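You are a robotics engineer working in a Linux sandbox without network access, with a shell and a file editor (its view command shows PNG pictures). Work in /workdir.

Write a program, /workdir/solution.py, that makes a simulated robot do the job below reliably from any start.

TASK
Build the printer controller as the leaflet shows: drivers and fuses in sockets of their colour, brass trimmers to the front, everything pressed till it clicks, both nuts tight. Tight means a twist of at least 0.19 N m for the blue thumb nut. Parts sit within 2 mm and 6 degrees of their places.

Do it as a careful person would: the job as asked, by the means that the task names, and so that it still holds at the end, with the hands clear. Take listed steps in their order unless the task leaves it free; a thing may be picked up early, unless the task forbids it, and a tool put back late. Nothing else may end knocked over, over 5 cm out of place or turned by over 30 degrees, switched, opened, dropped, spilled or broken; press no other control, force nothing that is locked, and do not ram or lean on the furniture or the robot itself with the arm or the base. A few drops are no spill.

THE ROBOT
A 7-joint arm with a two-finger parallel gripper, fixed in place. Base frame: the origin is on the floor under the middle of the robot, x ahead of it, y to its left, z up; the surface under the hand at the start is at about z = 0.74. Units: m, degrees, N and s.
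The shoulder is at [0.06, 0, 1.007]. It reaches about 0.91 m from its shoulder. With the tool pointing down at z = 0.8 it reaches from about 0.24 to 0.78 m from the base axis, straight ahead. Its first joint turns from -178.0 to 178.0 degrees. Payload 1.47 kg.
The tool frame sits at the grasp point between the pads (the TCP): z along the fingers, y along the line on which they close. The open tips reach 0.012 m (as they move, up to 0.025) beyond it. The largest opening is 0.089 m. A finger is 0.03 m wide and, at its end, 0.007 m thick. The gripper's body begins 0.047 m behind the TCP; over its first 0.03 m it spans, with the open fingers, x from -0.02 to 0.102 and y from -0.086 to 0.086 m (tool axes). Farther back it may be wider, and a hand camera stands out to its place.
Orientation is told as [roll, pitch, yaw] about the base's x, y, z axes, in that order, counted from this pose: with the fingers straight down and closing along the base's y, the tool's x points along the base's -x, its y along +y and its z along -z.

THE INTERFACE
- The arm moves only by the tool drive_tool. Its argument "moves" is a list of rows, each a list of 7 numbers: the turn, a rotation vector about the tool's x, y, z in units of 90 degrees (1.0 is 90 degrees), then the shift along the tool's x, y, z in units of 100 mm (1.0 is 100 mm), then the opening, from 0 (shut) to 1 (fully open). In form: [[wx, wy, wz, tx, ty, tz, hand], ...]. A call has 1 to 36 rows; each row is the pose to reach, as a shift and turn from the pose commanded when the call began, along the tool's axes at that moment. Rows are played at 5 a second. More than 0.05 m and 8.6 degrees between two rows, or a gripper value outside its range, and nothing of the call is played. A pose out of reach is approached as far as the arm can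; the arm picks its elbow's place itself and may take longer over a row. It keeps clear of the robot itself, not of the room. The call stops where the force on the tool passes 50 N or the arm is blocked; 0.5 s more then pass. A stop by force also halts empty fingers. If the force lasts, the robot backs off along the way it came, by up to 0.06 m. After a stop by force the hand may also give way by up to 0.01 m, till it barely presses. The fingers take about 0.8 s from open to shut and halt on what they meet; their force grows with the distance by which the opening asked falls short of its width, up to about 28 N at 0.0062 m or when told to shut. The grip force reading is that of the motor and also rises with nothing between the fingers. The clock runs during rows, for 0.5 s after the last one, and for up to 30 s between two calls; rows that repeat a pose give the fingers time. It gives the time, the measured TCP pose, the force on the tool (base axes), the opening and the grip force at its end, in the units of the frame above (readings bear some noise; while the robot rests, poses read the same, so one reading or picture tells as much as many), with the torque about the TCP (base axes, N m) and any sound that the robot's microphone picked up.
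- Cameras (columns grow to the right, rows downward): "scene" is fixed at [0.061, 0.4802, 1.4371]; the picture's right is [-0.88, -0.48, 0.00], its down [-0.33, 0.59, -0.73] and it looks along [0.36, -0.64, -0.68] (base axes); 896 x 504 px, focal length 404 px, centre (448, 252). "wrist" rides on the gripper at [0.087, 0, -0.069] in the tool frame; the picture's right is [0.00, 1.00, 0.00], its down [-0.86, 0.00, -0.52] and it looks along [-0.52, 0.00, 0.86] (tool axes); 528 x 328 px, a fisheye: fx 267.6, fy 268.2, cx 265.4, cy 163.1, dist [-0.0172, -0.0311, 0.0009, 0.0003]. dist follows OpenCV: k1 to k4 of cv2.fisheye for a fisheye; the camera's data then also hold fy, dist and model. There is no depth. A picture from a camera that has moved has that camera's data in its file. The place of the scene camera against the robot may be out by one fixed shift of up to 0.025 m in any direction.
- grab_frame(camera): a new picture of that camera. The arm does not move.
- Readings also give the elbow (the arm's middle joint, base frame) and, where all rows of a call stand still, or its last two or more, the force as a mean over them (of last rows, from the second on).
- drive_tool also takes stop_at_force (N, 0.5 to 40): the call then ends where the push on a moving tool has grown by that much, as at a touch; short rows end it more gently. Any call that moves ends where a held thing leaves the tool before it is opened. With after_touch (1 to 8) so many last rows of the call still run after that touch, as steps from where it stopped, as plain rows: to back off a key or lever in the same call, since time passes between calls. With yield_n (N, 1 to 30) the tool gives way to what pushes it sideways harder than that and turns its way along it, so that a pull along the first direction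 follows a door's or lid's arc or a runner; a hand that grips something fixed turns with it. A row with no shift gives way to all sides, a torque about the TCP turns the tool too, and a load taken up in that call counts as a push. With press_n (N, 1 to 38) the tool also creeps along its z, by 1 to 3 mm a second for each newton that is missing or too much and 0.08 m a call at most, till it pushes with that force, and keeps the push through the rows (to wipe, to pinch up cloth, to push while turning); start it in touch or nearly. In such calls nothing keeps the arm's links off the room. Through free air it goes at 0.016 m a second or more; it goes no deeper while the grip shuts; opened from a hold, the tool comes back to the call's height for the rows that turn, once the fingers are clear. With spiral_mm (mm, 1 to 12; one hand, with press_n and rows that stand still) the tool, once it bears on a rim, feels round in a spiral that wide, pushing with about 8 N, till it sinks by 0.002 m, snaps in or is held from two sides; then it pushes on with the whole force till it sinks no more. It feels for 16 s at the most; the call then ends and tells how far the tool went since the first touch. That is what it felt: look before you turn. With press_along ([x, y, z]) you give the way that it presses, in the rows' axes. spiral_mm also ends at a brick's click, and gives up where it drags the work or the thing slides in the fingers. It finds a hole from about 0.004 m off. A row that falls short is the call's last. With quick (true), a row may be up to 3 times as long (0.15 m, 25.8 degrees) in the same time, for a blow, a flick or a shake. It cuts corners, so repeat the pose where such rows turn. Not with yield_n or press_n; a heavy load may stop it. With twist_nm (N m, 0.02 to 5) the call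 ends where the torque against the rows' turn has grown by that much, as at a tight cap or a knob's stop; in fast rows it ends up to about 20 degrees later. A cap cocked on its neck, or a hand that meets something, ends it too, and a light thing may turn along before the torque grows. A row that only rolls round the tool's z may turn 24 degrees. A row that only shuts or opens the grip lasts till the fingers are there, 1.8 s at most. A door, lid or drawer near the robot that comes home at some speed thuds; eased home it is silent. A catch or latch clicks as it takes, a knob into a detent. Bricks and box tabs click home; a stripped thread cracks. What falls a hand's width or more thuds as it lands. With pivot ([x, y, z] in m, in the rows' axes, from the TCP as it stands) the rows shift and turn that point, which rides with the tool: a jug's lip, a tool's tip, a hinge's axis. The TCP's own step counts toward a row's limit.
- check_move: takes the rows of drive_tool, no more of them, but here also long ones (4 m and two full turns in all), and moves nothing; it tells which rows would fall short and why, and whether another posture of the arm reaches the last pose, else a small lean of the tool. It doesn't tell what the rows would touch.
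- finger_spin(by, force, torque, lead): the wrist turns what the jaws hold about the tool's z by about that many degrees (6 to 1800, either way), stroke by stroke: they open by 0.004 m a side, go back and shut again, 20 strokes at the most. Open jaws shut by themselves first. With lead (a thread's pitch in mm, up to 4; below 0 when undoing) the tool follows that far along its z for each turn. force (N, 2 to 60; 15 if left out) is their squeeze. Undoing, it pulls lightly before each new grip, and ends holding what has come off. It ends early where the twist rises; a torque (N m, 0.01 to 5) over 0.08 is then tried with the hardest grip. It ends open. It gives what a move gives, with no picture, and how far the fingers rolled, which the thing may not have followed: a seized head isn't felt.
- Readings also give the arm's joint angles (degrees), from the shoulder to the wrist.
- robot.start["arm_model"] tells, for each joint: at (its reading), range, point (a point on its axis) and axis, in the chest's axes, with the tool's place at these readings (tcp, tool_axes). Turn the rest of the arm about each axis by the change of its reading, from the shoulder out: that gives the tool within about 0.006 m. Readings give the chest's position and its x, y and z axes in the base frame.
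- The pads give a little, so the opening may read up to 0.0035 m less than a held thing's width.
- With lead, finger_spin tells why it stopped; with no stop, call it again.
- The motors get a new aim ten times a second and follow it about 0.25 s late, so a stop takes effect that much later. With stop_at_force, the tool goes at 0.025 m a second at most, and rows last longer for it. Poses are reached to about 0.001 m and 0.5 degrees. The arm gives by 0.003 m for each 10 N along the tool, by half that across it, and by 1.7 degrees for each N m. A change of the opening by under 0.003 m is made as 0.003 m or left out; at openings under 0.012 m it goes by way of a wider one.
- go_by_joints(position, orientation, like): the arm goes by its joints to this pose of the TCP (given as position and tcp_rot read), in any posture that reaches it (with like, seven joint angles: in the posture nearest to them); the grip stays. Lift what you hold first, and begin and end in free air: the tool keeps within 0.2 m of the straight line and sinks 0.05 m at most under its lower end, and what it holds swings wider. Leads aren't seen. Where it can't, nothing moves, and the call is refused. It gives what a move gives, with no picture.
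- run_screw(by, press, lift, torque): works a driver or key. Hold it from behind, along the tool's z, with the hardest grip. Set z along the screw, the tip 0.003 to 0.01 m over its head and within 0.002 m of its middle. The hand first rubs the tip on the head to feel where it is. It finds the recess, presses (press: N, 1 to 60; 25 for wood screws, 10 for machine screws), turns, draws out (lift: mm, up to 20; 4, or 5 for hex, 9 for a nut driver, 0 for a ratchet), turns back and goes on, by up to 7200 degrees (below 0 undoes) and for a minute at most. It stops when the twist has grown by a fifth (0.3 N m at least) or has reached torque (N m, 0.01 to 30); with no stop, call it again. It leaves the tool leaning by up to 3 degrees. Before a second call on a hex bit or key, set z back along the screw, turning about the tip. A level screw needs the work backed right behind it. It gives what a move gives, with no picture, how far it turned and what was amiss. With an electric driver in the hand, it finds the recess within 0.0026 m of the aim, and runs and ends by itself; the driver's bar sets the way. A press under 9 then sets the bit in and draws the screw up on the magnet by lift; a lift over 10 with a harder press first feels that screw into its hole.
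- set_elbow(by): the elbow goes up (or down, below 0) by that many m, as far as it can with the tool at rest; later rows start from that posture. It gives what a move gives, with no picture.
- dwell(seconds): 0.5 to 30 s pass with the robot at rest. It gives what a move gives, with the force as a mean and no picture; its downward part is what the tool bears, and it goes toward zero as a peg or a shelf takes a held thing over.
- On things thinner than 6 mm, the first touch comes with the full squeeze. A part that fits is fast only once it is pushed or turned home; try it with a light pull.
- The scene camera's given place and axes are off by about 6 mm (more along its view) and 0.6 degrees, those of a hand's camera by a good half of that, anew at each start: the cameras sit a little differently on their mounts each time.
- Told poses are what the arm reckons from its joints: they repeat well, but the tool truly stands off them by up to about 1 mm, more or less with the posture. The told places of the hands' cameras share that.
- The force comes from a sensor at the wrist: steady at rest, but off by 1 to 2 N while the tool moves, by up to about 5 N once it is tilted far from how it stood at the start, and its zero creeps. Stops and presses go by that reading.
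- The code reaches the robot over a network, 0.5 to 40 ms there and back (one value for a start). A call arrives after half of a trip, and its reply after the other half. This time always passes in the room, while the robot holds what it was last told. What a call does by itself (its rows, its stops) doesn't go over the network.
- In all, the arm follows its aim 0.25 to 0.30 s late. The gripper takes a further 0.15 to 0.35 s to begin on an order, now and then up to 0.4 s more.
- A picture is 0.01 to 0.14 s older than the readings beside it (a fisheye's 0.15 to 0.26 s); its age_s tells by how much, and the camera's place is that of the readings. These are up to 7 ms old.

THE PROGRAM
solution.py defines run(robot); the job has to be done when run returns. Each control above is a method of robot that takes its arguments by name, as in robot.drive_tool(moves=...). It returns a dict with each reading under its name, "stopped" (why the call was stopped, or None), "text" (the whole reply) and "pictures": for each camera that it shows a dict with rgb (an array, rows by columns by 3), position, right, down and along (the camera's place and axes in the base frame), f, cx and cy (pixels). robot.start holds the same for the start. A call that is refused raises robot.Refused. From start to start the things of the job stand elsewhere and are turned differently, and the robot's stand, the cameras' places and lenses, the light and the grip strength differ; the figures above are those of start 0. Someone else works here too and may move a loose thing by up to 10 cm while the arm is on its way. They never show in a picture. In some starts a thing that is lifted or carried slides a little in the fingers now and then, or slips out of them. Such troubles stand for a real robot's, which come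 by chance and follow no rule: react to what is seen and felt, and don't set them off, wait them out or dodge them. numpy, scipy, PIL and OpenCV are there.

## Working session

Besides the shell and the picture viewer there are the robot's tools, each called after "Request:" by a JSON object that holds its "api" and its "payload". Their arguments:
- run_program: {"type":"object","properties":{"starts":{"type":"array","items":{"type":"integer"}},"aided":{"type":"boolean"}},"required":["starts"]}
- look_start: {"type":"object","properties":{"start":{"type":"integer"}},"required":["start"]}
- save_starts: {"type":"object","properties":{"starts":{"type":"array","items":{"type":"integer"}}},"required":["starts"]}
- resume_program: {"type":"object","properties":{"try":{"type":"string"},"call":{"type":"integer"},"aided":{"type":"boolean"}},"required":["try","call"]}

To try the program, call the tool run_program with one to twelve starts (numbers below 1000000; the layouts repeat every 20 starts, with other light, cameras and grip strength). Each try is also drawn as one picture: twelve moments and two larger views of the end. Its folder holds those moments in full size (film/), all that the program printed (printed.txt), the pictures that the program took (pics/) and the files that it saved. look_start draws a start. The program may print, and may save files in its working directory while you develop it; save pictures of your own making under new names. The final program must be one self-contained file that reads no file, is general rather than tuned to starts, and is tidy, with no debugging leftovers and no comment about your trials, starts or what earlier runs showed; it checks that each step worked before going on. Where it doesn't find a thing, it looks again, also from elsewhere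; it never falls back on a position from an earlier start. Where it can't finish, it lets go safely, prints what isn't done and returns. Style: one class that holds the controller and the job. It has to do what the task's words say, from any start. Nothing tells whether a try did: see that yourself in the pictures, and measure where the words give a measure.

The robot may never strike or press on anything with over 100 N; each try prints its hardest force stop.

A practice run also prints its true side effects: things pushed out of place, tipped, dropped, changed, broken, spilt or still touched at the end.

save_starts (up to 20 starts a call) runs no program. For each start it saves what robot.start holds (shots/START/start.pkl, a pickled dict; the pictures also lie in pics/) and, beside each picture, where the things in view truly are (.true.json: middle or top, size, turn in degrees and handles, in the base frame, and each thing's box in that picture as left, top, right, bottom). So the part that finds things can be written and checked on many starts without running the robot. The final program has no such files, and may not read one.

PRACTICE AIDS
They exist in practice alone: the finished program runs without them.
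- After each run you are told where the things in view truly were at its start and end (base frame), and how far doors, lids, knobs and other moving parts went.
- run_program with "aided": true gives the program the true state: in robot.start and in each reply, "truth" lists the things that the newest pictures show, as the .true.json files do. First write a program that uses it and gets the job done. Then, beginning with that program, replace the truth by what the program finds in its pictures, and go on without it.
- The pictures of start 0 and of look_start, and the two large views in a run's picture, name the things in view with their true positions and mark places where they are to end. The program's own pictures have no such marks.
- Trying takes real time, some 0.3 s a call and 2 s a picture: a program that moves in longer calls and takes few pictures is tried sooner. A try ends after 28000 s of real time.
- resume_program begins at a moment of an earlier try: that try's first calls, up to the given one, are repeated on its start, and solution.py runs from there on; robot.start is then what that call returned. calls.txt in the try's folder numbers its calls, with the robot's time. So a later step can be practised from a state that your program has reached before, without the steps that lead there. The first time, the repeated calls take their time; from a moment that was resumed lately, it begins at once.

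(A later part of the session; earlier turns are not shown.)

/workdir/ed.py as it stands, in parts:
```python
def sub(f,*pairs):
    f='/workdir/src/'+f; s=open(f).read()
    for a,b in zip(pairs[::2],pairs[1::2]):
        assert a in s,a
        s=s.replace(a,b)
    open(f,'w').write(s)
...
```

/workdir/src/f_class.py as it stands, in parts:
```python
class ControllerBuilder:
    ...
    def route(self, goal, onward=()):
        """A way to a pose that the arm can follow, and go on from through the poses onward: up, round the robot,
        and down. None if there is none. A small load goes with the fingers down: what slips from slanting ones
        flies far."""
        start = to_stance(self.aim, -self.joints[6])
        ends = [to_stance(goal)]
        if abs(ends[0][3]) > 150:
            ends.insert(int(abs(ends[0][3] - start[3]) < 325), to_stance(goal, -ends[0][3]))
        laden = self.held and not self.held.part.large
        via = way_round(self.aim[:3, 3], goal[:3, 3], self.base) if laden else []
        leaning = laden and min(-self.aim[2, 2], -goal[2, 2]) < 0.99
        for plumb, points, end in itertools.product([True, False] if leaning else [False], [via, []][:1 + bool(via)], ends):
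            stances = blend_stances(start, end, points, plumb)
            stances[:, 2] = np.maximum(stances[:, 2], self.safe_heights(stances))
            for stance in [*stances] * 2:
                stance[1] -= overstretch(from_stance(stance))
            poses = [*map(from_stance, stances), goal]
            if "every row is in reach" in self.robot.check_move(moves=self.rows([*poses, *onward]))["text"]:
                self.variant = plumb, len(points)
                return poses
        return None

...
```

```bash
cd /workdir && sed -n 330,620p src/f_class.py
```

```text
        """Lowers the map where a part is known to be, or to have been; tells those cells."""
        cells = widened(solid_heights(part.model, T, self.base), 4 * MM) > 0
        self.loose[cells] = np.minimum(self.loose[cells], height * (height > 5 * MM))
        return cells

    def large_sightings(self, part):
        usual = apply(self.base, (0, 0.13 if part is COVER else -0.14, 0.25))
        views = sorted(self.views, key=lambda view: np.linalg.norm(view.camera[:3, 3] - usual))
        for height, view in itertools.product((STAND, 50 * MM)[:1 + self.lost], views):
            below = shift(*view.camera[:2, 3], self.table + height) @ pose(rot=self.base[:3, :3])
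            score, T = find_large(view, part.model, below, 0.26, part.period // 2)
            if score > 0.5:
                yield level(T, self.table + STAND)

    def is_new(self, point):
        """Whether what lies at a point has come there, or has been touched, since the first survey."""
        return not self.untouched[cells_of(point, self.base)]

    def disturb(self, part, point):
        self.untouched &= np.linalg.norm((bench_points(self.base, 0) - point)[..., :2], axis=2) > part.radius + 6 * MM

    def on_assembly(self, point):
        return self.fixed[cells_of(point, self.base)] > 6 * MM

    def rests_at(self, part, point):
        return part.rests + part.falls if part in FUSES or self.is_new(point) else part.rests

    def promise(self, part, spot):
        """How like the part a spot of the survey looked, and where; each vain visit counts against it."""
        if part.name not in spot.matches:
            matches = []
            for view in views_of(self.views, spot.at)[:2]:
                score, T = find_small(view, part, self.rests_at(part, spot.at), spot.at, spot.search, 30)[0]
                matches.append((score - 0.2 * (score > 0.4 and not has_its_colour([view], part, T, self.usual)), T))
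            matches = matches or [(0, shift(spot.at))]
            alone = spot.area < (3.4 * part.radius) ** 2 and self.loose[cells_of(spot.at, self.base)] < 50 * MM
            spot.matches[part.name] = np.mean([score for score, _ in matches]) + 0.15 * alone, matches[0][1]
        score, T = spot.matches[part.name]
        visits = sum(tried is part and apart(T, S)[0] < 15 * MM for tried, S in self.bad_guesses)
        return score - 0.2 * visits + 0.15 * self.is_new(apply(T, part.middle)), T

    def guesses(self, part, count, least):
        if part.large:
            if self.lost and part.name in self.last_held:
                yield level(self.last_held[part.name], self.table + STAND)
            yield from itertools.islice(self.large_sightings(part), count // 2)
            return
        for _ in range(count):
            score, T = max((self.promise(part, spot) for spot in self.spots), key=lambda match: match[0],
                           default=(0, None))
            log('ranked', part.name, round(float(score), 2), T is not None and show(T)[:2])
            if score > least:
                yield T

    def inspect(self, part, T):
        """The exact pose of a part that should be near T, or None."""
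        middle = apply(T, part.middle)
        if part.large:
            views = self.close_views(middle, 0.2, 2 + self.lost)
            result = (recognise_fallen if self.lost else recognise_large)(views, part, T)
            log('inspect', part.name, result and (show(result.pose), round(result.score, 2)))
            found = result and result.score > (0.53 if self.lost else 0.4)
        else:
            views = self.close_views(middle, 0.16, 4 if self.is_new(middle) and (self.lost or part is SINK) else 2)
            views = [self.unblocked(view, self.table + 2 * part.radius) for view in views]
            result = recognise(views, part, self.rests_at(part, middle), np.r_[middle[:2], self.table], 18 * MM)
            log('inspect', part.name, result and (show(result.pose), round(result.score, 2), round(result.likeness, 2), bool(has_its_colour(views, part, result.pose, self.usual))))
            found = (result and result.score + result.likeness > 1.1 and result.score > 0.5 * (part is SINK)
                     and has_its_colour(views, part, result.pose, self.usual)
                     and not self.on_assembly(apply(result.pose, part.middle)))
        if not found:
            return None
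        T = right_way_up(views, part, result.pose, self.usual)
        raised = part.large or part in FUSES and self.holder[cells_of(middle, self.base)] > 0
        flat = laid_flat(part, T, self.table + np.array([0, part.stand if upright(T) else HOLDER_PLATE][:1 + raised]))
        if flat is None or part.large and self.lost:
            return T
        return fit(views, part.model, flat, (2, 2, 0.05, 0.05, 0.05, 2)).pose

    def find_stray(self, part):
        """The pose of a lost part on the assembly or beside it, found by what has changed there; or None."""
        views, changes, self.opening = [], [], 1.0
        for earlier in self.portraits:
            self.mend_posture()
            self.travel(earlier.tool)
            views.append(view := self.look())
            changes.append(Record(**{**vars(view), "hidden": view.hidden | earlier.hidden}))
            changes[-1].changed = changed(view, earlier, self.table + 18 * MM) & ~bare_table(view, self.usual)
        point, share = stray_point(changes, self.base, part.radius)
        point[2] = max(point[2], self.table + 7 * MM)
        log('stray', part.name, apply(inv(self.base), point) / MM, round(share, 2))
        if share < 0.15:
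            return None
        if not self.on_assembly(point):
            self.disturb(part, point)
            if (T := self.inspect(part, shift(point - part.middle))) is not None:
                return T
        result = tumbled_pose(views, [cut_out(view, self.usual) for view in changes], part, point)
        log('tumbled', result and (show(inv(self.base) @ result.pose), round(result.score, 2), round(result.likeness, 2), bool(has_its_colour(views, part, result.pose, self.usual))))
        if result and (result.score + result.likeness > 0.8 or share > 0.55 and self.on_assembly(point)):
            self.doubted = right_way_up(views, part, result.pose, self.usual)
            return self.doubted
        return None

    def locate(self, part):
        """Inspects the likeliest places. If the part is at none of them, or has been lost, surveys the bench anew,
        and in the end searches those pictures all over. None if it is not found."""
        if self.lost and self.portraits and not part.large and (T := self.find_stray(part)) is not None:
            return T
        for stage, (count, least) in enumerate(((3 * (not self.lost), 0.68), (4, 0.6), (8, 0.45))):
            if stage == 1:
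                self.survey()
            if stage == 2:
                points = bench_points(self.base, 0)[::15, ::15][(self.bench & (self.loose < 50 * MM))[::15, ::15]]
                self.spots += [spot_at(point, search=20 * MM) for point in points if not self.on_assembly(point)]
            for guess in self.guesses(part, count, least):
                self.bad_guesses.append((part, guess))
                if (T := self.inspect(part, guess)) is not None:
                    self.bad_guesses.pop()
                    self.lost &= part.large
                    return T
        self.lost, self.untouched[:] = True, False
        return None

    # ------------------------------------------------------------ taking and putting down

    def seat_for(self, part, seat, hold):
        """Of the seat's poses that look the same, the one that suits the hand with this hold best; or None."""
        seats = [seat @ turn(Z, yaw) for yaw in range(0, 360, part.period)]
        if hold[2, 2] > -0.7:
            return None
        if abs(hold[2, 2]) < 0.93:
            return min(seats, key=lambda S: (S @ inv(hold))[:3, 0] @ self.base[:3, 1])
        best = min(seats, key=lambda S: roll_of(S @ inv(hold)))
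        return best if roll_of(best @ inv(hold)) < 140 else None

    def floor(self, points):
        """The height of the table, or of the fixed things on it, under points."""
        return self.table + np.maximum(self.fixed, self.holder)[cells_of(points, self.base)]

    def others(self, part, T):
        """The map of everything but a part."""
        own = widened(solid_heights(part.model, T, self.base), 4 * MM) > 0
        return np.maximum.reduce([self.loose * ~own, self.fixed, self.holder])

    def choose_grip(self, part, T, seat, detour=0, any_way=False):
        """The grip that keeps clearest of other things. One that cannot fit the part at once costs the detour."""
        known, heights, grips = np.maximum(self.fixed, self.holder), self.others(part, T), []
        tall = tippy(heights) * (not part.large)
        flat = np.abs(T[2, :3]).max() > 0.995 and footing(part, T)[0][2, 3] < self.table + 2 * MM
        ready = seat is not None and (part.large or not self.on_assembly(apply(T, part.middle)))
        for grip in [*top_grips(part, T, self.floor, any_way), *(slanted_grips(part, T) if flat else ())]:
            across = abs(grip.tool[:3, 1] @ T[:3, 0]) > 0.7
            direct = part in FUSES and across if grip.slanted else grip.plain and upright(T)
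            grip.seat = self.seat_for(part, seat, inv(grip.tool) @ T) if direct and ready else None
            grip.cost += self.overlap(grip.tool, grip.gap, heights) * (5 if grip.slanted else 1)
            grip.cost += 10 * self.overlap(grip.tool, grip.gap + 4 * MM, known)
            grip.cost += 4 * self.overlap(grip.tool, grip.gap, tall)
            grip.cost += sum(2000 for bad in self.bad_grips if same_grip(bad, grip))
            grip.risk = grip.cost
            if grip.seat is None and not grip.slanted:
                grip.cost += 3e4 if part in FUSES and upright(T) else detour
            if part in FUSES and across == upright(T):
                grip.cost += 700
            grips.append(grip)
        grip = self.best_in_reach(grips)
        if grip.risk > 1500 and not any_way and not part.large:
            return min(grip, self.choose_grip(part, T, seat, detour, True), key=lambda grip: grip.cost)
        log('grip', part.name, show(inv(T) @ grip.tool), 'cost', round(grip.cost), round(grip.risk), 'w', round(grip.width / MM, 1), 'gap', round(grip.gap / MM, 1), 'slanted' * grip.slanted, 'direct' * (grip.seat is not None))
        return grip

    def look_round(self, part, T):
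        """Sharpens the map round a part: from afar, things seem wider and taller than they are."""
        views = self.close_views(apply(T, part.middle), 0.16, 4)
        self.loose = np.where(self.bench, carved(self.loose, views, self.base, self.usual), self.loose)

    def shove(self, part, T):
        """Pushes a part that lies too cramped to be gripped toward free room, if there is a way."""
        heights, middle, options = self.others(part, T), apply(T, part.middle), list(shoves(part, T, self.floor))
        room, tall = cv2.distanceTransform(np.uint8(heights == 0), cv2.DIST_L2, 5) * CELL, tippy(heights)
        for option in options:
            for tool in (shift(share * option.by) @ option.tool for share in (0, 0.5, 1)):
                option.cost += self.overlap(tool, 0, heights) + 4 * self.overlap(tool, 0, tall)
            option.cost += 4e4 * max(0.025 - room[cells_of(middle + 0.9 * option.by, self.base)], 0)
            option.cost += sum(1500 for place in self.places if np.linalg.norm(place - option.tool[:3, 3]) < 8 * MM)
        try:
            shove = self.best_in_reach(option for option in options if option.cost < 6000)
        except Trouble:
            return
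        self.opening = 0
        log('shove', show(inv(self.base) @ shove.tool), self.base[:3, :3].T @ shove.by / MM, round(shove.cost))
        above = shift(0, 0, 2 * part.radius + 5 * MM) @ shove.tool
        self.places.append(shove.tool[:3, 3])
        self.mend_posture()
        self.travel(above)
        self.rest()
        self.settle(above)
        self.lost, self.bad_grips = True, []
        if self.creep(shove.tool, 4, 2 * MM) < 2 * MM:
            self.creep(shift(shove.by) @ shove.tool, 6, 3 * MM)
            log('shoved', self.base[:3, :3].T @ (self.tool[:3, 3] - shove.tool[:3, 3]) / MM)
            self.move(shift(-3 * MM * unit(shove.by)) @ self.aim)
            self.disturb(part, middle + shove.by)
        raise Trouble("it had to be pushed into the open")

    def look_again(self, part, T):
        """The part's pose as seen from just above it. What two inspections agree on stands if this look fails.
        A heat sink is only seen to be there: in a single view, one fin passes for the next."""
        view, toward = self.unblocked(self.look(), T[2, 3] + 2 * part.radius), unit(self.tool[:3, 0] * (1, 1, 0))
        results = [fit([view], part.model, shift(toward * step * MM) @ T, (2, 2, 0.05, 0.05, 0.05, 4))
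                   for step in (0, -1.5, 1.5)]
        result = max(filter(None, results), key=lambda result: result.gain, default=None)
        log('hover', result and (show(result.pose), round(result.score, 2), 'off', twist_between(T, result.pose)[:2] / MM))
        if result and result.score > 0.35 and apart(result.pose, T)[0] < 4 * MM:
            return T if part is SINK else result.pose
        doubted, self.doubted = self.doubted, T
        if doubted is None or apart(doubted, T)[0] > 2.5 * MM:
            raise Trouble("it is no longer where it was")
        return T

    def take(self, part, T, grip):
        """Looks once more from just above the part, then grips it."""
        above = shift(0, 0, part.size[2] + 12 * MM)
        self.mend_posture()
        self.opening = opening_for(grip.gap)
        self.travel(above @ grip.tool)
        seen = self.look_again(part, T)
        tool, T, middle = seen @ inv(T) @ grip.tool, seen, apply(seen, part.middle)
        self.settle(above @ tool)
        self.bad_grips.append(grip)
        if not part.large:
            self.disturb(part, middle)
        if grip.slanted:
            self.creep(shift(0, 0, 3 * MM) @ tool, 5, 2.5 * MM)
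            self.creep(shift(0, 0, -2.5 * MM) @ tool, 3, 0.6 * MM)
            log('slant touch', (self.tool[2, 3] - tool[2, 3]) / MM)
            self.rest()
            self.settle(shift(0, 0, 0.5 * MM) @ pose(np.r_[tool[:2, 3], self.tool[2, 3]], tool[:3, :3]))
            short = self.tool[2, 3] - tool[2, 3]
        else:
            short = self.creep(tool, 5, 2 * MM)
        log('short', round(short / MM, 1))
        if short > (2.5 * MM if upright(T) else 1.8 * MM):
            raise Trouble("a finger met something")
        self.rest()
        self.set_gap(0)
        least = grip.width - 3 * MM if grip.slanted or grip.square and upright(T) else 3 * MM
        if not least < self.gap < grip.width + 3 * MM:
            raise Trouble("the grip missed it")
        hold = inv(tool) @ T
        hold = pose(hold[:3, 3] + (inv(self.tool) @ tool)[:3, 3] * (1, 0, 1), hold[:3, :3])
        if grip.slanted:
            hold = shift(apply(inv(pose(rot=tool[:3, :3])), -0.6 * MM * Z)) @ hold
        self.held = Record(part=part, pose=hold, rest=T, width=self.gap)
        raised = shift(0, 0, 12 * MM) @ self.aim
        if all(self.creep(raised, 6, 3 * MM) < -4 * MM for _ in range(2)):
            self.held = None
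            raise Trouble("it is caught")
        vacated = min(0.7 * part.radius, 20 * MM)
        self.spots = [spot for spot in self.spots if np.linalg.norm((spot.at - middle)[:2]) > vacated]
        self.flatten(part, T, max(footing(part, T)[0][2, 3] - self.table, 0) * 1.2)
        self.bad_grips = []

    def release(self, play=9 * MM):
        gap, self.held = self.held.width + play, None
        self.set_gap(gap)
        self.lift(30 * MM)

    def free_spots(self):
        """The roomiest places on the bench within easy reach."""
        points = bench_points(self.base, 0)
        free = (self.obstacles() == 0) & np.all(apply(inv(self.base), points)[..., :2] > KIT_CORNER, axis=2)
        room = cv2.distanceTransform(np.uint8(free), cv2.DIST_L2, 5) * CELL
        reach = np.linalg.norm((points - SHOULDER)[..., :2], axis=2)
        merit = np.minimum(room, 0.055) - 0.3 * np.maximum(np.abs(reach - 0.42) - 0.1, 0)
        merit -= 0.02 * np.linalg.norm(points - self.base[:3, 3], axis=2)
        for place in self.places:
            merit -= 0.03 * (np.linalg.norm(points - place, axis=2) < 0.03)
        for _ in range(60):
            cell = np.unravel_index(merit.argmax(), merit.shape)
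            yield points[cell], merit[cell] - 10 * max(self.held.part.radius + 8 * MM - room[cell], 0)
            merit[np.linalg.norm(points - points[cell], axis=2) < 0.022] = -1

    def choose_place(self, rest):
        """A free place for the held part, lying as in the pose rest, with room for the grip that is to follow."""
        part, heights, options = self.held.part, widened(self.obstacles(), 4 * MM), []
        lying = inv(footing(part, rest)[0]) @ rest
        following = sorted(slanted_grips(part, lying), key=lambda grip: grip.cost)[:1]
        for (point, merit), yaw in itertools.product(self.free_spots(), range(0, 360, 15)):
            place = shift(point) @ turn(Z, yaw)
            tool, then = place @ lying @ inv(self.held.pose), [place @ grip.tool for grip in following]
```

```bash
cd /workdir && sed -n 620,905p src/f_class.py
```

```text
            tool, then = place @ lying @ inv(self.held.pose), [place @ grip.tool for grip in following]
            cost = 2 * self.overlap(tool, self.held.width + 13 * MM, heights) + roll_of(tool) - 2e4 * merit
            for grip, T in zip(following, then):
                cost += 3 * self.overlap(T, grip.gap, heights) + 4 * abs(roll_of(T) - 80)
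            options.append(Record(tool=shift(0, 0, 10 * MM) @ tool, cost=cost, pose=place @ lying, then=then))
        return self.best_in_reach(options)

    def put_down(self, rest):
        """Sets the held part on a free place, a large one back where it was; tells its pose there."""
        part = self.held.part
        for last in (False, False, True):
            back = Record(pose=rest, tool=shift(0, 0, 10 * MM) @ rest @ inv(self.held.pose))
            place = back if part.large else self.choose_place(rest)
            self.travel(place.tool)
            short = self.creep(shift(0, 0, -14 * MM) @ place.tool, 3, 1 * MM)
            log('put down', show(place.pose), 'cost', round(getattr(place, 'cost', 0)), 'touch', round(short / MM - 4, 1))
            self.rest()
            self.places.append(place.pose[:3, 3])
            self.loose = np.maximum(self.loose, solid_heights(part.model, place.pose, self.base))
            if MM < short < 9 * MM or last or part.large:
                break
            self.lift(15 * MM)
        self.release()
        if not part.large:
            self.disturb(part, place.pose[:3, 3])
        self.lost &= part.large
        self.spots.append(spot_at(apply(place.pose, part.middle)))
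        self.spots[-1].matches[part.name] = 1.2, place.pose
        return place.pose

    def fetch(self, part, T, seat):
        """Gets the part into the hand in a way that suits its seat, moving or turning it over first if need be."""
        for detour in (400, 2000, 2000, 4000, *[3e4] * 4):
            grip = self.choose_grip(part, T, seat, detour)
            for remedy in (self.look_round, self.make_room):
                if not part.large and not grip.slanted and grip.risk > (4000, 1200, -1)[min(len(self.bad_grips), 2)]:
                    remedy(part, T)
                    grip = self.choose_grip(part, T, seat, detour)
            if grip.risk > 1e5:
                raise Trouble("there is no room to grip it")
            self.take(part, T, grip)
            if grip.seat is not None:
                return grip.seat
            rest = self.held.rest
            T = self.inspect(part, self.put_down(turn(grip.tool[:3, 1], -90) @ rest if grip.slanted else rest))
            if T is None:
                raise Trouble("it did not stay where it was put")
        raise Trouble("no grip on it suits its seat")

    def clear_away(self, area, spared=np.inf):
        """Sets aside the small parts that reach into an area of the map, but for one at the point spared;
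        tells whether there were any."""
        def in_the_way(part, T):
            return (T is not None and np.linalg.norm(apply(T, part.middle) - spared) > 9 * MM
                    and area[cells_of(apply(T, part.model.points), self.base)].any())

        near, moved = widened(area, 16 * MM), False
        for spot in [spot for spot in self.spots if near[cells_of(spot.at, self.base)]] * 2:
            part = max(SMALL_PARTS, key=lambda part: self.promise(part, spot)[0])
            score, T = self.promise(part, spot)
            log('in the way?', part.name, round(score, 2), show(inv(self.base) @ T))
            if score > 0.6 and any(spot is other for other in self.spots) and in_the_way(part, T):
                try:
                    if in_the_way(part, T := self.inspect(part, T)):
                        self.take(part, T, self.choose_grip(part, T, None))
                        self.put_down(self.held.rest)
                        self.spots, moved = [other for other in self.spots if other is not spot], True
                except self.mishaps as trouble:
                    self.recover(part, trouble)
        return moved

    def make_room(self, part, T):
        """Takes away the neighbours of a cramped part, or else pushes the part itself into the open."""
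        own, middle, lost = solid_heights(part.model, T, self.base), apply(T, part.middle), self.lost
        if self.holder[cells_of(middle, self.base)] and upright(T):
            return
        self.loose, tried, self.bad_grips = np.maximum(self.loose, own), self.bad_grips, []
        moved = not self.on_assembly(middle) and self.clear_away(widened(own, 14 * MM), middle)
        self.lost, self.bad_grips = lost, [] if moved else tried
        if not moved:
            self.shove(part, T)

    # ------------------------------------------------------------ fitting

    def check_hold(self):
        """Looks how the part sits in the fingers: it may have slid down in them."""
        held, view = self.held, self.look()
        T, axes = self.tool @ held.pose, turn(Z, heading(self.tool[:3, 1]) - 90)[:3, :3]
        firm = fit([view], held.part.model, T, (1.5, 0.7, 0.4, 0.3, 3, 0.5), axes=axes)
        slid = [fit([view], held.part.model, shift(0, 0, -depth * MM) @ T, (0.4, 0.7, 2, 0.3, 3, 0.5), axes=axes)
                for depth in (3, 6, 9)]
        slid = max(filter(None, slid), key=lambda result: result.gain, default=None)
        log('in hand', *[(round(r.score, 2), round(r.gain, 2), axes.T @ twist_between(T, r.pose)[:3] / MM, np.degrees(axes.T @ twist_between(T, r.pose)[3:])) for r in (firm, slid) if r], 'gap', round((self.gap - held.width) / MM, 1))
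        if slid and slid.score > 0.45 and T[2, 3] - slid.pose[2, 3] > 2.5 * MM and (not firm or slid.gain > firm.gain):
            held.pose = inv(self.tool) @ slid.pose
        elif abs(self.gap - held.width) > 2 * MM:
            raise Trouble("it has turned in the fingers")

    def offer(self, seat):
        """Brings the held part over its seat, a small one from the nearer side and low, and lowers it till it
        touches; tells the tool's pose for the seat."""
        part = self.held.part
        above = shift(0, 0, part.entry + 12 * MM)
        row, here = (apply(inv(self.base), T[:3, 3])[1] for T in (seat, self.tool))
        aside = self.base[:3, 1] * (np.copysign(0.06, row if abs(row) > MM else here) - row) * (not part.large)
        goal = seat @ inv(self.held.pose)
        beyond = shift(-12 * MM * (Z + unit(goal[:3, 3] * (1, 1, 0)))) @ goal
        self.travel(*(shift(share * aside) @ above @ goal for share in (1, 0.5, 0)), onward=(above @ goal, beyond))
        self.check_hold()
        goal = seat @ inv(self.held.pose)
        self.move(above @ goal, 0.015)
        self.rest()
        self.settle(above @ goal)
        self.feel(goal)
        return goal

    def peck(self, goal):
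        """Tries for the opening by straight pushes round the seat: rubbed along, a part would turn in the fingers."""
        for offset in ((0, -1), (0, 1), (-1, 0), (1, 0), (-1, -1), (1, 1), (1, -1), (-1, 1), (0, -2), (0, 2), (0, 0)):
            rim = self.tool[2, 3]
            self.press(13)
            log('pecked', self.base[:3, :3].T @ (self.tool[:3, 3] - goal[:3, 3]) / MM, round((rim - self.tool[2, 3]) / MM, 1))
            sunk = rim - self.tool[2, 3] > (1.5 if self.held.part in FUSES else 0.8) * MM
            if self.clicked or sunk or self.tool[2, 3] < goal[2, 3] + 3 * MM:
                return
            beside = shift(self.base[:3, :2] @ offset * 1.4 * MM) @ goal
            above = shift(0, 0, rim + 4 * MM - goal[2, 3]) @ beside
            self.press(2)
            self.move(above, 3 * MM)
            self.rest()
            self.settle(above)
            self.feel(beside)
            self.press(7)

    def insert(self, seat):
        """Puts the held part in its place and presses it till it clicks. The cover has no catch."""
        part, self.clicked = self.held.part, False
        goal = self.offer(seat)
        touch = self.tool[2, 3]
        log('touched', seat[:3, :3].T @ (self.tool[:3, 3] - goal[:3, 3]) / MM, 'seat yaw in tool', round(heading(self.held.pose[:3, 0])))

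        def stands_out(by):
            return not self.clicked and self.tool[2, 3] > goal[2, 3] + by * MM

        self.press(7)
        log('offered', seat[:3, :3].T @ (self.tool[:3, 3] - goal[:3, 3]) / MM)
        if stands_out(3) and part is not SINK:
            self.peck(goal)
        for force in (16, 26):
            if stands_out(-1.5) and part is not COVER:
                self.press(force)
            if stands_out(3.3) and self.tool[2, 3] > touch - 3 * MM or part is COVER and stands_out(3.3):
                raise Trouble("it did not go into its place")
        log('pressed', seat[:3, :3].T @ (self.tool[:3, 3] - goal[:3, 3]) / MM, self.clicked)
        self.press(3)
        self.lost = True
        toward_fuses = part in (RADIO, TERMINAL) and abs(self.tool[:3, 1] @ self.base[:3, 0]) > 0.7
        self.release(5 * MM if toward_fuses else 9 * MM)
        if not self.clicked and part is not COVER:
            self.push_home(part, seat)

    def push_home(self, part, seat):
        """Presses with the shut fingertips on a part that sits in its place, harder till it has clicked."""
        top = apply(seat, (0, (10 if part is BOARD else 2 * (part in DRIVERS)) * MM, part.size[2]))
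        right = heading(self.base[:3, 0])
        goal = min((hand_pose(top + tip_reach(0) * Z, side) for side in (right, right + 180)), key=roll_of)
        self.opening = 0
        self.mend_posture()
        self.travel(shift(0, 0, 15 * MM) @ goal)
        self.rest()
        self.settle(shift(0, 0, 10 * MM) @ goal)
        self.feel(goal)
        log('tips touch', (self.tool[:3, 3] - goal[:3, 3]) / MM)
        if self.tool[2, 3] > goal[2, 3] + 4.5 * MM:
            raise Trouble("it stands too high to be pushed home")
        self.press(14)
        for force in (22, 32):
            if not self.clicked:
                self.press(force)
        log('pushed', (self.tool[:3, 3] - goal[:3, 3]) / MM, self.clicked)
        self.press(3)
        self.lift(30 * MM)
        if not self.clicked:
            raise Trouble("it did not click")

    def firm_up(self, steps):
        """Presses fuses and radio module level and all the way down: they click before that, and fingers brush them."""
        for part, seat in (step for step in steps if step[0] in (*FUSES, RADIO)):
            self.clicked = True
            for _ in range(3):
                try:
                    self.push_home(part, self.base @ seat)
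                    break
                except self.mishaps as trouble:
                    self.recover(part, trouble)
            if not self.clicked:
                raise Trouble(f"the {part.name} has come loose")

    def screw_on(self, seat):
        """Sets the held nut on its stud and turns it down till the twist tells that it is tight."""
        self.offer(seat)
        self.press(4)
        log('nut offered', (self.tool[:3, 3] - (seat @ inv(self.held.pose))[:3, 3]) / MM)
        self.held, self.lost, rolled, tight = None, True, 0, False
        while rolled < 4000 and not tight:
            reply = self.note(self.robot.finger_spin(by=1080, force=15, torque=NUT_TWIST, lead=NUT_PITCH))
            rolled, tight = rolled + max(reply["fingers rolled"], 100), "rose to the torque" in reply["text"]
            log('spun', (self.tool[:3, 3] - seat[:3, 3]) / MM, rolled, reply['stopped'])
        self.aim, self.opening = self.tool, opening_for(self.gap)
        self.lift(30 * MM)
        if not tight or rolled < 1500:
            raise Trouble("it did not come tight on the cover")

    def recover(self, part, trouble):
        """Frees the hand, setting down whatever it still holds loose."""
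        print(f"{part.name}: {trouble}")
        log('TROUBLE', part.name, trouble)
        self.rest()
        for _ in range(2):
            with contextlib.suppress(*self.mishaps):
                if self.held and not self.clicked:
                    self.lift(30 * MM)
                    self.put_down(self.held.rest)
                    return
        with contextlib.suppress(*self.mishaps):
            if self.held:
                self.creep(shift(0, 0, -0.25 * (not self.clicked)) @ self.aim, 3, 4 * MM)
                self.held, self.lost = None, True
            self.set_gap(self.gap + 6 * MM * (self.gap > MM))
            self.lift(30 * MM)

    def fit_part(self, part, seat):
        """Finds a part and fits it, anew after each mishap; tells whether it is in."""
        self.bad_grips, self.places, searches = [], [], 0
        for attempt in range(12):
            self.clicked = False
            try:
                T = self.locate(part)
                if T is None:
                    searches += 1
                    raise Trouble("it was not found")
                if part is not NUT and sits_in(part, T, seat) and attempt % 2:
                    if part is not COVER:
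                        self.push_home(part, seat)
                else:
                    (self.screw_on if part is NUT else self.insert)(self.fetch(part, T, seat))
                return True
            except self.mishaps as trouble:
                self.recover(part, trouble)
            if self.clicked or searches > 2:
                break
        return self.clicked

    def note_fitted(self, part, seat):
        self.fitted.append(part)
        self.lost = False
        self.fixed = np.maximum(self.fixed, solid_heights(part.model, seat, self.base))
        for view in self.portraits:
            view.hidden |= grow(draw(view, part.model, seat) > 0, 3)
        if part.large or len(self.fitted) in (6, 11):
            with contextlib.suppress(Trouble):
                self.portray()

    def prepare(self):
        self.base = self.calibrate(BASE, self.find_base())
        self.fixed = solid_heights(BASE, self.base, self.base)
        self.survey()
        self.clear_away(widened(solid_heights(BOARD.model, self.base, self.base), 2 * MM))

    def build(self):
        """Does the leaflet's steps in their order, up to one that fails, and draws the hand back."""
        steps = leaflet()
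        try:
            self.prepare()
            for part, seat in steps:
                if part is COVER:
                    self.firm_up(steps)
                if not self.fit_part(part, self.base @ seat):
                    break
                self.note_fitted(part, self.base @ seat)
        except self.mishaps as trouble:
            print(f"Stopped: {trouble}")
        with contextlib.suppress(*self.mishaps):
            self.travel(shift(0, 0, max(self.table + TRAVEL - self.aim[2, 3], 0)) @ self.aim)
        left = [part.name for part, _ in steps[len(self.fitted):]]
        print("Not fitted: " + ", ".join(left) if left else "The controller is built.")
```

```bash
cd /workdir && python3 - <<'E'
from ed import *
sub('f_class.py', """        leaning = laden and min(-self.aim[2, 2], -goal[2, 2]) < 0.99
        for plumb, points, end in itertools.product([True, False] if leaning else [False], [via, []][:1 + bool(via)], ends):
""", """        manners = (True, False) if laden and min(-self.aim[2, 2], -goal[2, 2]) < 0.99 else (False,)
        for plumb, points, end in itertools.product(manners, [via, []][:1 + bool(via)], ends):
""", """                self.variant = plumb, len(points)
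""", "")
E
echo 'def run(robot): dev_run(robot, limit=2800)' > x1.py; ./mk.sh src/z_dev.py x1.py; python3 mkfinal.py final.py; python3 lint.py final.py; awk 'length>120' final.py; wc -l final.py; cat src/z_dev.py; cat mkfinal.py; cat src/run.txt
```

```text
unused top ['run']
unused fields ['then']
2020 final.py


import pickle, time, sys, traceback
np.set_printoptions(precision=1, suppress=True, linewidth=200)
SHOTS = []
_look = ControllerBuilder.look
def _logged_look(self):
    v = _look(self)
    v.joints = self.joints
    f = sys._getframe(1); names = []
    while f and len(names) < 5:
        if f.f_code.co_name[0] != '<': names.append(f.f_code.co_name)
        f = f.f_back
    v.name = '<'.join(names); v.number = len(SHOTS); v.step = len(self.fitted)
    v.truth = getattr(self.robot, 'truth', None)
    if self.held:
        v.hold, v.part = self.held.pose, self.held.part.name
        c = apply(self.tool @ self.held.pose, self.held.part.middle)
        near = [t for t in v.truth or [] if isinstance(t, dict) and 'centre' in t and v.part.split()[0] in t['name'] and v.part.split()[-1] in t['name']]
        if near:
            t = min(near, key=lambda t: np.linalg.norm(c - t['centre'])); ax = turn(Z, heading(self.tool[:3, 1]) - 90)[:3, :3]
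            log('truth in hand', ax.T @ (t['centre'] - c) / MM, 'tilt', t.get('tilt'), 'yaw', round(wrap(t['yaw'] - heading((self.tool @ self.held.pose)[:3, 0]))))
    SHOTS.append(packed(v))
    return v
ControllerBuilder.look = _logged_look
def packed(v):
    d = dict(vars(v)); d['rgb'] = np.uint8(np.round(v.rgb * 255)); d.pop('hidden'); d.pop('bare', 0); d.pop('pale', 0); return d
def unpacked(d):
    v = Record(**d); v.rgb = v.rgb.astype(np.float32) / 255; v.hidden = hidden_by_hand(v, 2); return v
_stray = ControllerBuilder.find_stray
def _logged_stray(self, part):
    r = _stray(self, part)
    near = sorted(truly(self, part), key=lambda t: np.linalg.norm(t[0] - self.base[:3, 3] / MM))
    log('  truth stray', [(apply(inv(self.base), np.array(t[0]) * MM) / MM, round(wrap(t[1] - heading(self.base[:3, 0]))), t[2]) for t in near if abs(apply(inv(self.base), np.array(t[0]) * MM)[1]) < 0.08], 'found', r is not None and apply(inv(self.base) @ r, part.middle) / MM)
    return r
ControllerBuilder.find_stray = _logged_stray
def truly(b, part):
    return [(np.round(np.array(t['centre']) * 1000).tolist(), t['yaw'], t['tilt']) for t in getattr(b.robot, 'truth', None) or [] if part.name.split()[0] in t['name'] and part.name.split()[-1] in t['name']]
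_inspect = ControllerBuilder.inspect
def _logged_inspect(self, part, T):
    r = _inspect(self, part, T)
    c = apply(T if r is None else r, part.middle) / MM; near = sorted(truly(self, part), key=lambda t: np.linalg.norm(t[0] - c))[:1]
    if near and (r is None or not upright(r) or np.linalg.norm(near[0][0] - c) > 2.5): log('  truth', 'NOT FOUND' * (r is None), near[0][0] - c, *near[0][1:])
    return r
ControllerBuilder.inspect = _logged_inspect
def show(T):
    return np.round(np.r_[T[:3, 3] * 1000, Rotation.from_matrix(T[:3, :3]).as_euler('xyz', degrees=True)], 1).tolist()

LOG = open('log.txt', 'w')
_KEEP = ('stops so far', 'mean force','clock','position','tcp_rot','ft_force','torque','finger_gap','grasp_force','joint angles','elbow','chest position','chest axes',"joints allow a turn about the tool's z of")
def log(*a):
    print('#', *[str(x).replace('np.float64', '').replace('array', '') for x in a], file=LOG, flush=True)
LIMIT = [3500]
class Spy:
    def __init__(self, robot, n=0):
        self.r, self.start, self.n, self.Refused, self.spent = robot, robot.start, n, robot.Refused, 0
    def __getattr__(self, name):
        def call(**kw):
            self.n += 1
            if self.n > LIMIT[0]: raise KeyboardInterrupt('call limit')
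            f = sys._getframe(1); who = []
            while f and len(who) < 4:
                if f.f_code.co_name not in ('play', 'move', '<genexpr>', '<listcomp>', '<lambda>', 'run', '_logged_look'): who.append(f.f_code.co_name)
                f = f.f_back
            t = time.time(); o = getattr(self.r, name)(**kw); self.spent += time.time() - t
            if 'truth' in o: self.truth = o['truth']
            o['text'] = o['text'].split('truth:')[0]
            extra = [l.replace('the force on the tool changed by as much as was asked; the commanded pose now lies on the', 'TOUCH').split(" row's line")[0][:420] for l in o['text'].split('\n') if l.split(':')[0] not in _KEEP]
            opts = {k: v for k, v in kw.items() if k not in ('moves', 'press_along')}
            def out(*a): print(self.n, *a, file=LOG, flush=True)
            if name == 'check_move':
                if 'every row' not in o['text']: out('check', '<'.join(who[1:3]), o['text'][18:130])
            elif name == 'grab_frame': out('picture', len(SHOTS), '<'.join(who[1:]))
            elif name != 'dwell' or extra:
                out('<'.join(who[:2]), name if name != 'drive_tool' else len(kw['moves']), *opts.values(), *np.round(np.array(o['position']) * 1000, 1), o['tcp_rot'], 'F', o['ft_force'], 'g', round(o['finger_gap'] * 1000, 1), 'q7', int(o['joint angles'][6]), *extra)
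            return o
        return call
ALL = {p.name: p for p in [BOARD, COVER, *SMALL_PARTS]}
def checkpoint(b, tag):
    b.rest()
    d = {k: v for k, v in vars(b).items() if k not in ('robot', 'mishaps', 'views', 'fitted', 'held', 'portraits')}
    if b.portraits is not getattr(checkpoint, 'lastp', None):
        checkpoint.lastp, checkpoint.pfile = b.portraits, f'portraits_{tag}.pkl'
        pickle.dump([packed(v) for v in b.portraits], open(checkpoint.pfile, 'wb'))
    d['portrait_file'], d['masks'] = checkpoint.pfile, [np.packbits(v.hidden) for v in b.portraits]
    d['bad_guesses'] = [(p.name, T) for p, T in b.bad_guesses]
    d['spots'] = [Record(**{**vars(s), 'matches': dict(s.matches)}) for s in b.spots]
    d['fitted'] = [p.name for p in b.fitted]; d['n'] = b.robot.n
    d['held'] = b.held and {**vars(b.held), 'part': b.held.part.name}
    if b.views is not getattr(checkpoint, 'last', None):
        checkpoint.last, checkpoint.file = b.views, f'survey_{tag}.pkl'
        pickle.dump([packed(v) for v in b.views], open(checkpoint.file, 'wb'))
    d['survey_file'] = checkpoint.file
    for k in ('loose', 'fixed', 'holder'): d[k] = cv2.imencode('.png', np.uint16(d[k] * 1e5))[1]
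    pickle.dump(d, open(f'state_{tag}.pkl', 'wb'))
    log(f'==== checkpoint {tag} call {b.robot.n} real {time.time() - T0:.0f} sim {b.robot.spent:.0f}')
def restore(robot, folder, tag):
    d = pickle.load(open(f'{folder}/state_{tag}.pkl', 'rb'))
    b = ControllerBuilder.__new__(ControllerBuilder)
    b.robot = robot and Spy(robot, d['n'])
    b.views = [unpacked(v) for v in pickle.load(open(f'{folder}/{d.pop("survey_file")}', 'rb'))]
    b.portraits = [unpacked(v) for v in pickle.load(open(f'{folder}/{d.pop("portrait_file")}', 'rb'))] if 'masks' in d else []
    for v, m in zip(b.portraits, d.pop('masks', [])): v.hidden = np.unpackbits(m).reshape(v.hidden.shape) > 0
    d.pop('mishaps', 0); b.mishaps = (Trouble, robot.Refused) if robot else (Trouble,); b.bad_grips = []; vars(b).update(d); b.fitted = [ALL[n] for n in b.fitted]
    b.bad_guesses = [(ALL[n], T) for n, T in d.get('bad_guesses', [])]
    b.usual = table_tone(b.views, b.base)
    for s in b.spots: s.search = getattr(s, 'search', 8 * MM)
    if b.held: b.held = Record(**{**b.held, 'part': ALL[b.held['part']]})
    for k in ('loose', 'fixed', 'holder'): setattr(b, k, cv2.imdecode(d[k], -1).astype(np.float32) / 1e5 if k in d else 0 * b.loose)
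    for k, v in dict(last_held={}, lost=False, bumped=False, places=[], doubted=None, untouched=b.loose > 0, bench=b.loose != 0.05).items(): vars(b).setdefault(k, v)
    b.bad_grips = []
    return b
T0 = time.time()
def dev_run(robot, resume=None, until=99, body=None, only=None, limit=3500):
    LIMIT[0] = limit
    import warnings; warnings.simplefilter('ignore')
    try:
        if resume: b = restore(robot, '/workdir/runs/' + resume[0], resume[1])
        else:
            b = ControllerBuilder(Spy(robot)); b.prepare()
            log('base', show(b.base), 'mount', twist_between(b.told_mount, b.mount)[:3] / MM, len(b.spots), 'spots')
        if body: return body(b)
        for i, (part, seat) in list(enumerate(leaflet()))[len(b.fitted):until]:
            if only and i not in only: continue
            checkpoint(b, i)
            if part is COVER and not only: b.firm_up(leaflet())
            if not b.fit_part(part, b.base @ seat): log('FAILED', part.name); print('FAILED', part.name); return
            b.note_fitted(part, b.base @ seat)
        checkpoint(b, len(b.fitted))
    except BaseException:
        print(traceback.format_exc()[-400:] if not isinstance(sys.exc_info()[1], Trouble) else sys.exc_info()[1]); log('END', traceback.format_exc())
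    finally:
        pickle.dump(SHOTS, open('views.pkl', 'wb'))
import glob, re, sys
text = ''.join(open(f).read() for f in sorted(glob.glob('/workdir/src/[a-y]_*.py'))) + open('/workdir/src/run.txt').read()
text = re.sub(r'(?m)^ *log\(.*\n', '', text)
open(sys.argv[1] if len(sys.argv) > 1 else '/workdir/solution.py', 'w').write(text)
compile(text, 'solution.py', 'exec')


def run(robot):
    ControllerBuilder(robot).build()
```

```bash
cd /workdir && python3 mkfinal.py && cmp solution.py final.py && cp solution.py final_v1.py
```

```text
(no output)
```

Request:
{"api": "run_program", "payload": {"starts": [220,221], "aided": false}}

```text
start 220: the program ran to its end; ended at 2498 s after 1853 calls; force stops 3, the hardest at 50 N; side effects: none; picture: runs/045_start220/film.png
truly, at the start (base frame, m): controller cover middle [0.545, 0.011, 0.756], turned -92.0 degrees; controller board middle [0.279, 0.102, 0.757], turned -88.0 degrees; red stepper driver middle [0.311, -0.287, 0.746], turned -70.0 degrees; green stepper driver middle [0.274, -0.049, 0.746], turned -100.0 degrees; purple stepper driver middle [0.239, -0.215, 0.746], turned 168.0 degrees; white stepper driver middle [0.336, -0.143, 0.746], turned -100.0 degrees; blue stepper driver middle [0.279, -0.13, 0.746], turned -49.0 degrees; small heat sink middle [0.49, -0.131, 0.746], turned 117.0 degrees; small heat sink middle [0.574, -0.206, 0.746], turned 21.0 degrees; small heat sink middle [0.484, 0.078, 0.746], turned -46.0 degrees; small heat sink middle [0.279, -0.083, 0.746], turned 38.0 degrees; small heat sink middle [0.365, 0.045, 0.746], turned -71.0 degrees; radio module middle [0.221, -0.07, 0.747], turned -20.0 degrees; red fuse middle [0.425, 0.18, 0.755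], turned -90.0 degrees; yellow fuse middle [0.381, 0.18, 0.755], turned -90.0 degrees; green terminal block middle [0.444, 0.108, 0.747], turned 69.0 degrees
truly, at the end (base frame, m): controller cover middle [0.545, 0.011, 0.756], turned -92.0 degrees; controller board middle [0.449, -0.302, 0.766], turned -103.0 degrees; red stepper driver middle [0.478, -0.239, 0.758], turned -103.0 degrees; green stepper driver middle [0.47, -0.272, 0.765], turned -103.0 degrees; purple stepper driver middle [0.463, -0.304, 0.771], turned -103.0 degrees; white stepper driver middle [0.456, -0.337, 0.778], turned -103.0 degrees; small heat sink middle [0.49, -0.131, 0.746], turned 117.0 degrees; small heat sink middle [0.374, 0.138, 0.746], turned -135.0 degrees; small heat sink middle [0.484, 0.078, 0.746], turned -46.0 degrees; small heat sink middle [0.48, -0.255, 0.759], turned 90.0 degrees; small heat sink middle [0.439, 0.044, 0.75], turned -89.0 degrees; radio module middle [0.221, -0.07, 0.747], turned -20.0 degrees; red fuse middle [0.425, 0.18, 0.755], turned -90.0 degrees; yellow fuse middle [0.381, 0.18, 0.755], turned -90.0 degrees; green terminal block middle [0.444, 0.108, 0.747], turned 69.0 degrees; green terminal block middle [0.323, -0.037, 0.745], turned -179.0 degrees
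red driver: it is no longer where it was
heat sink: it did not click
heat sink: the hand met something on its way
heat sink: it slipped out of the fingers
heat sink: nothing was felt at its place
heat sink: nothing was felt at its place
heat sink: it slipped out of the fingers
heat sink: nothing was felt at its place
heat sink: there is no room to grip it
heat sink: nothing was felt at its place
heat sink: nothing was felt at its place
heat sink: it slipped out of the fingers
heat sink: there is no room to grip it
Not fitted: heat sink, heat sink, heat sink, heat sink, heat sink, red fuse, yellow fuse, radio module, terminal block, terminal block, cover, fan, thumb nut, thumb nut

start 221: the program ran to its end; ended at 2776 s after 1822 calls; force stops 0; side effects: none; picture: runs/045_start221/film.png
truly, at the start (base frame, m): controller cover middle [0.527, 0.458, 0.756], turned -48.0 degrees; controller board middle [0.282, 0.339, 0.757], turned -43.0 degrees; red stepper driver middle [0.515, 0.199, 0.746], turned -43.0 degrees; green stepper driver middle [0.377, 0.233, 0.746], turned -25.0 degrees; purple stepper driver middle [0.586, 0.139, 0.746], turned -41.0 degrees; white stepper driver middle [0.475, 0.121, 0.746], turned 132.0 degrees; blue stepper driver middle [0.434, 0.172, 0.746], turned -36.0 degrees; small heat sink middle [0.379, 0.327, 0.746], turned -15.0 degrees; small heat sink middle [0.383, 0.162, 0.746], turned 161.0 degrees; small heat sink middle [0.495, 0.403, 0.746], turned -130.0 degrees; small heat sink middle [0.614, 0.313, 0.746], turned -126.0 degrees; small heat sink middle [0.545, 0.15, 0.746], turned -127.0 degrees; radio module middle [0.577, 0.203, 0.747], turned 64.0 degrees; red fuse middle [0.315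, 0.499, 0.755], turned -45.0 degrees; yellow fuse middle [0.284, 0.467, 0.755], turned -45.0 degrees; green terminal block middle [0.392, 0.497, 0.745], turned -90.0 degrees
truly, at the end (base frame, m): controller cover middle [0.457, 0.352, 0.788], turned -45.0 degrees; controller board middle [0.458, 0.352, 0.756], turned -45.0 degrees; cover fan middle [0.457, 0.352, 0.793], turned 45.0 degrees; blue thumb nut middle [0.381, 0.429, 0.794], turned 15.0 degrees; blue thumb nut middle [0.535, 0.275, 0.794], turned -5.0 degrees; cover rest middle [0.527, 0.459, 0.746], turned -48.0 degrees; bed glue tube middle [0.635, 0.055, 0.782], turned -45.0 degrees; circuit board rest middle [0.282, 0.339, 0.746], turned -43.0 degrees; sensor case middle [0.584, 0.004, 0.764], turned -45.0 degrees; leaflet middle [0.692, 0.543, 0.873], turned -38.0 degrees; white tray middle [0.766, 0.129, 0.751], turned -45.0 degrees; rod oil bottle middle [0.692, -0.001, 0.784], turned -45.0 degrees; grease pot middle [0.641, -0.052, 0.765], turned -45.0 degrees
heat sink: it is no longer where it was
radio module: it slipped out of the fingers
terminal block: it slipped out of the fingers
cover: it slipped out of the fingers
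fan: it is no longer where it was
The controller is built.
```

View /workdir/runs/045_start220/film.png

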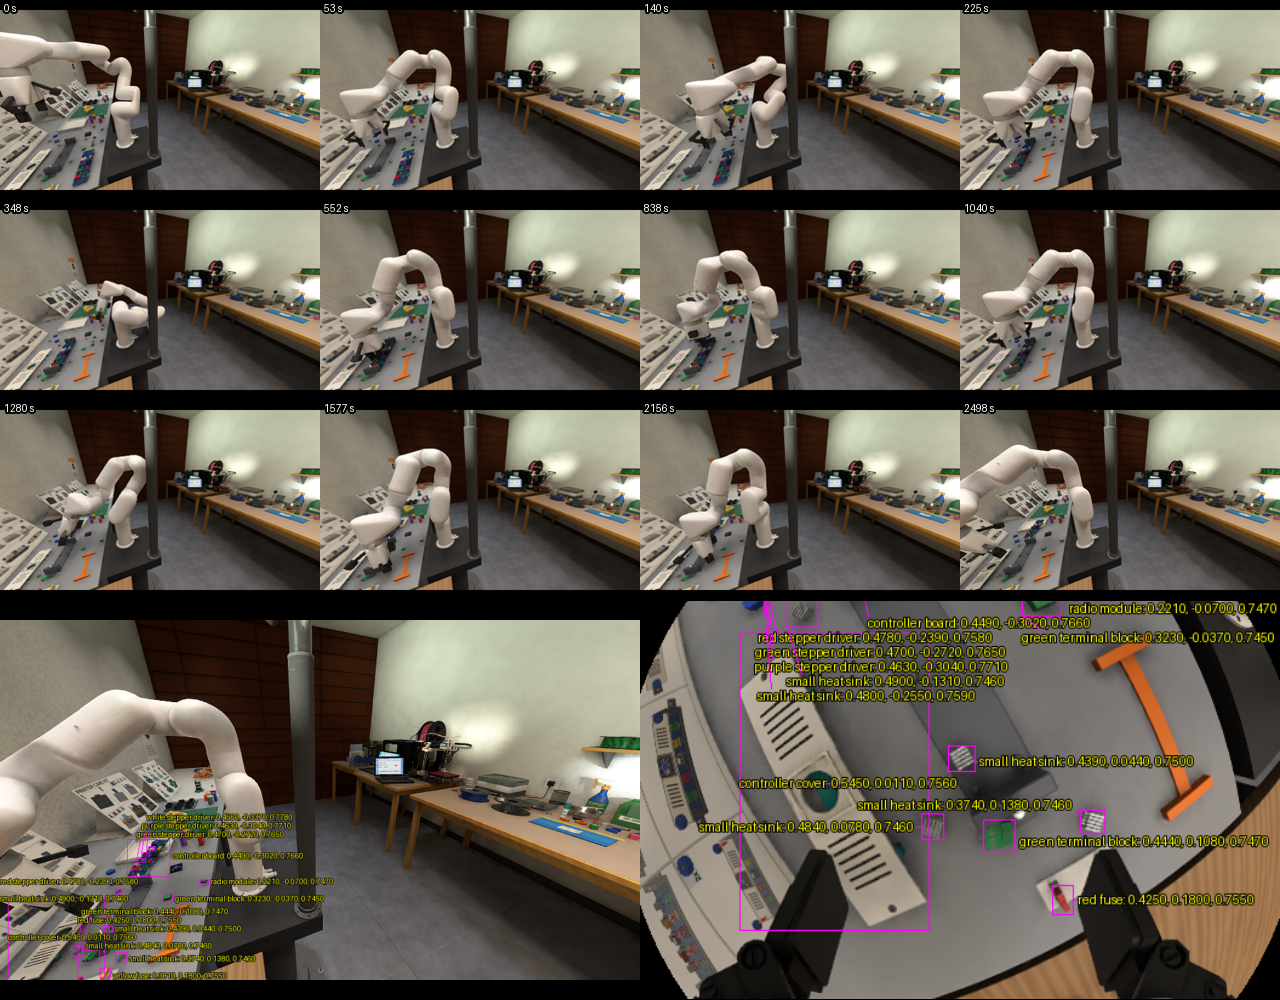

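```bash
cd /workdir && ls runs/045_start220 runs/045_start220/film; ls runs/045_start220/pics | wc -l; grep -n -i "force\|slip\|left the\|snap\|click\|pop\|thud" runs/045_start220/calls.txt | head -60; head -5 runs/045_start220/calls.txt
```

```text
runs/045_start220:
calls.txt
film
film.png
pics
printed.txt
solution.py

runs/045_start220/film:
00_0s.png
01_53s.png
02_140s.png
03_225s.png
04_348s.png
05_552s.png
06_838s.png
07_1040s.png
08_1280s.png
09_1577s.png
10_2156s.png
11_2498s.png
544
1 0.1 s check_move
2 0.1 s check_move
3 5.1 s drive_tool
4 7.0 s drive_tool
5 8.4 s dwell
```

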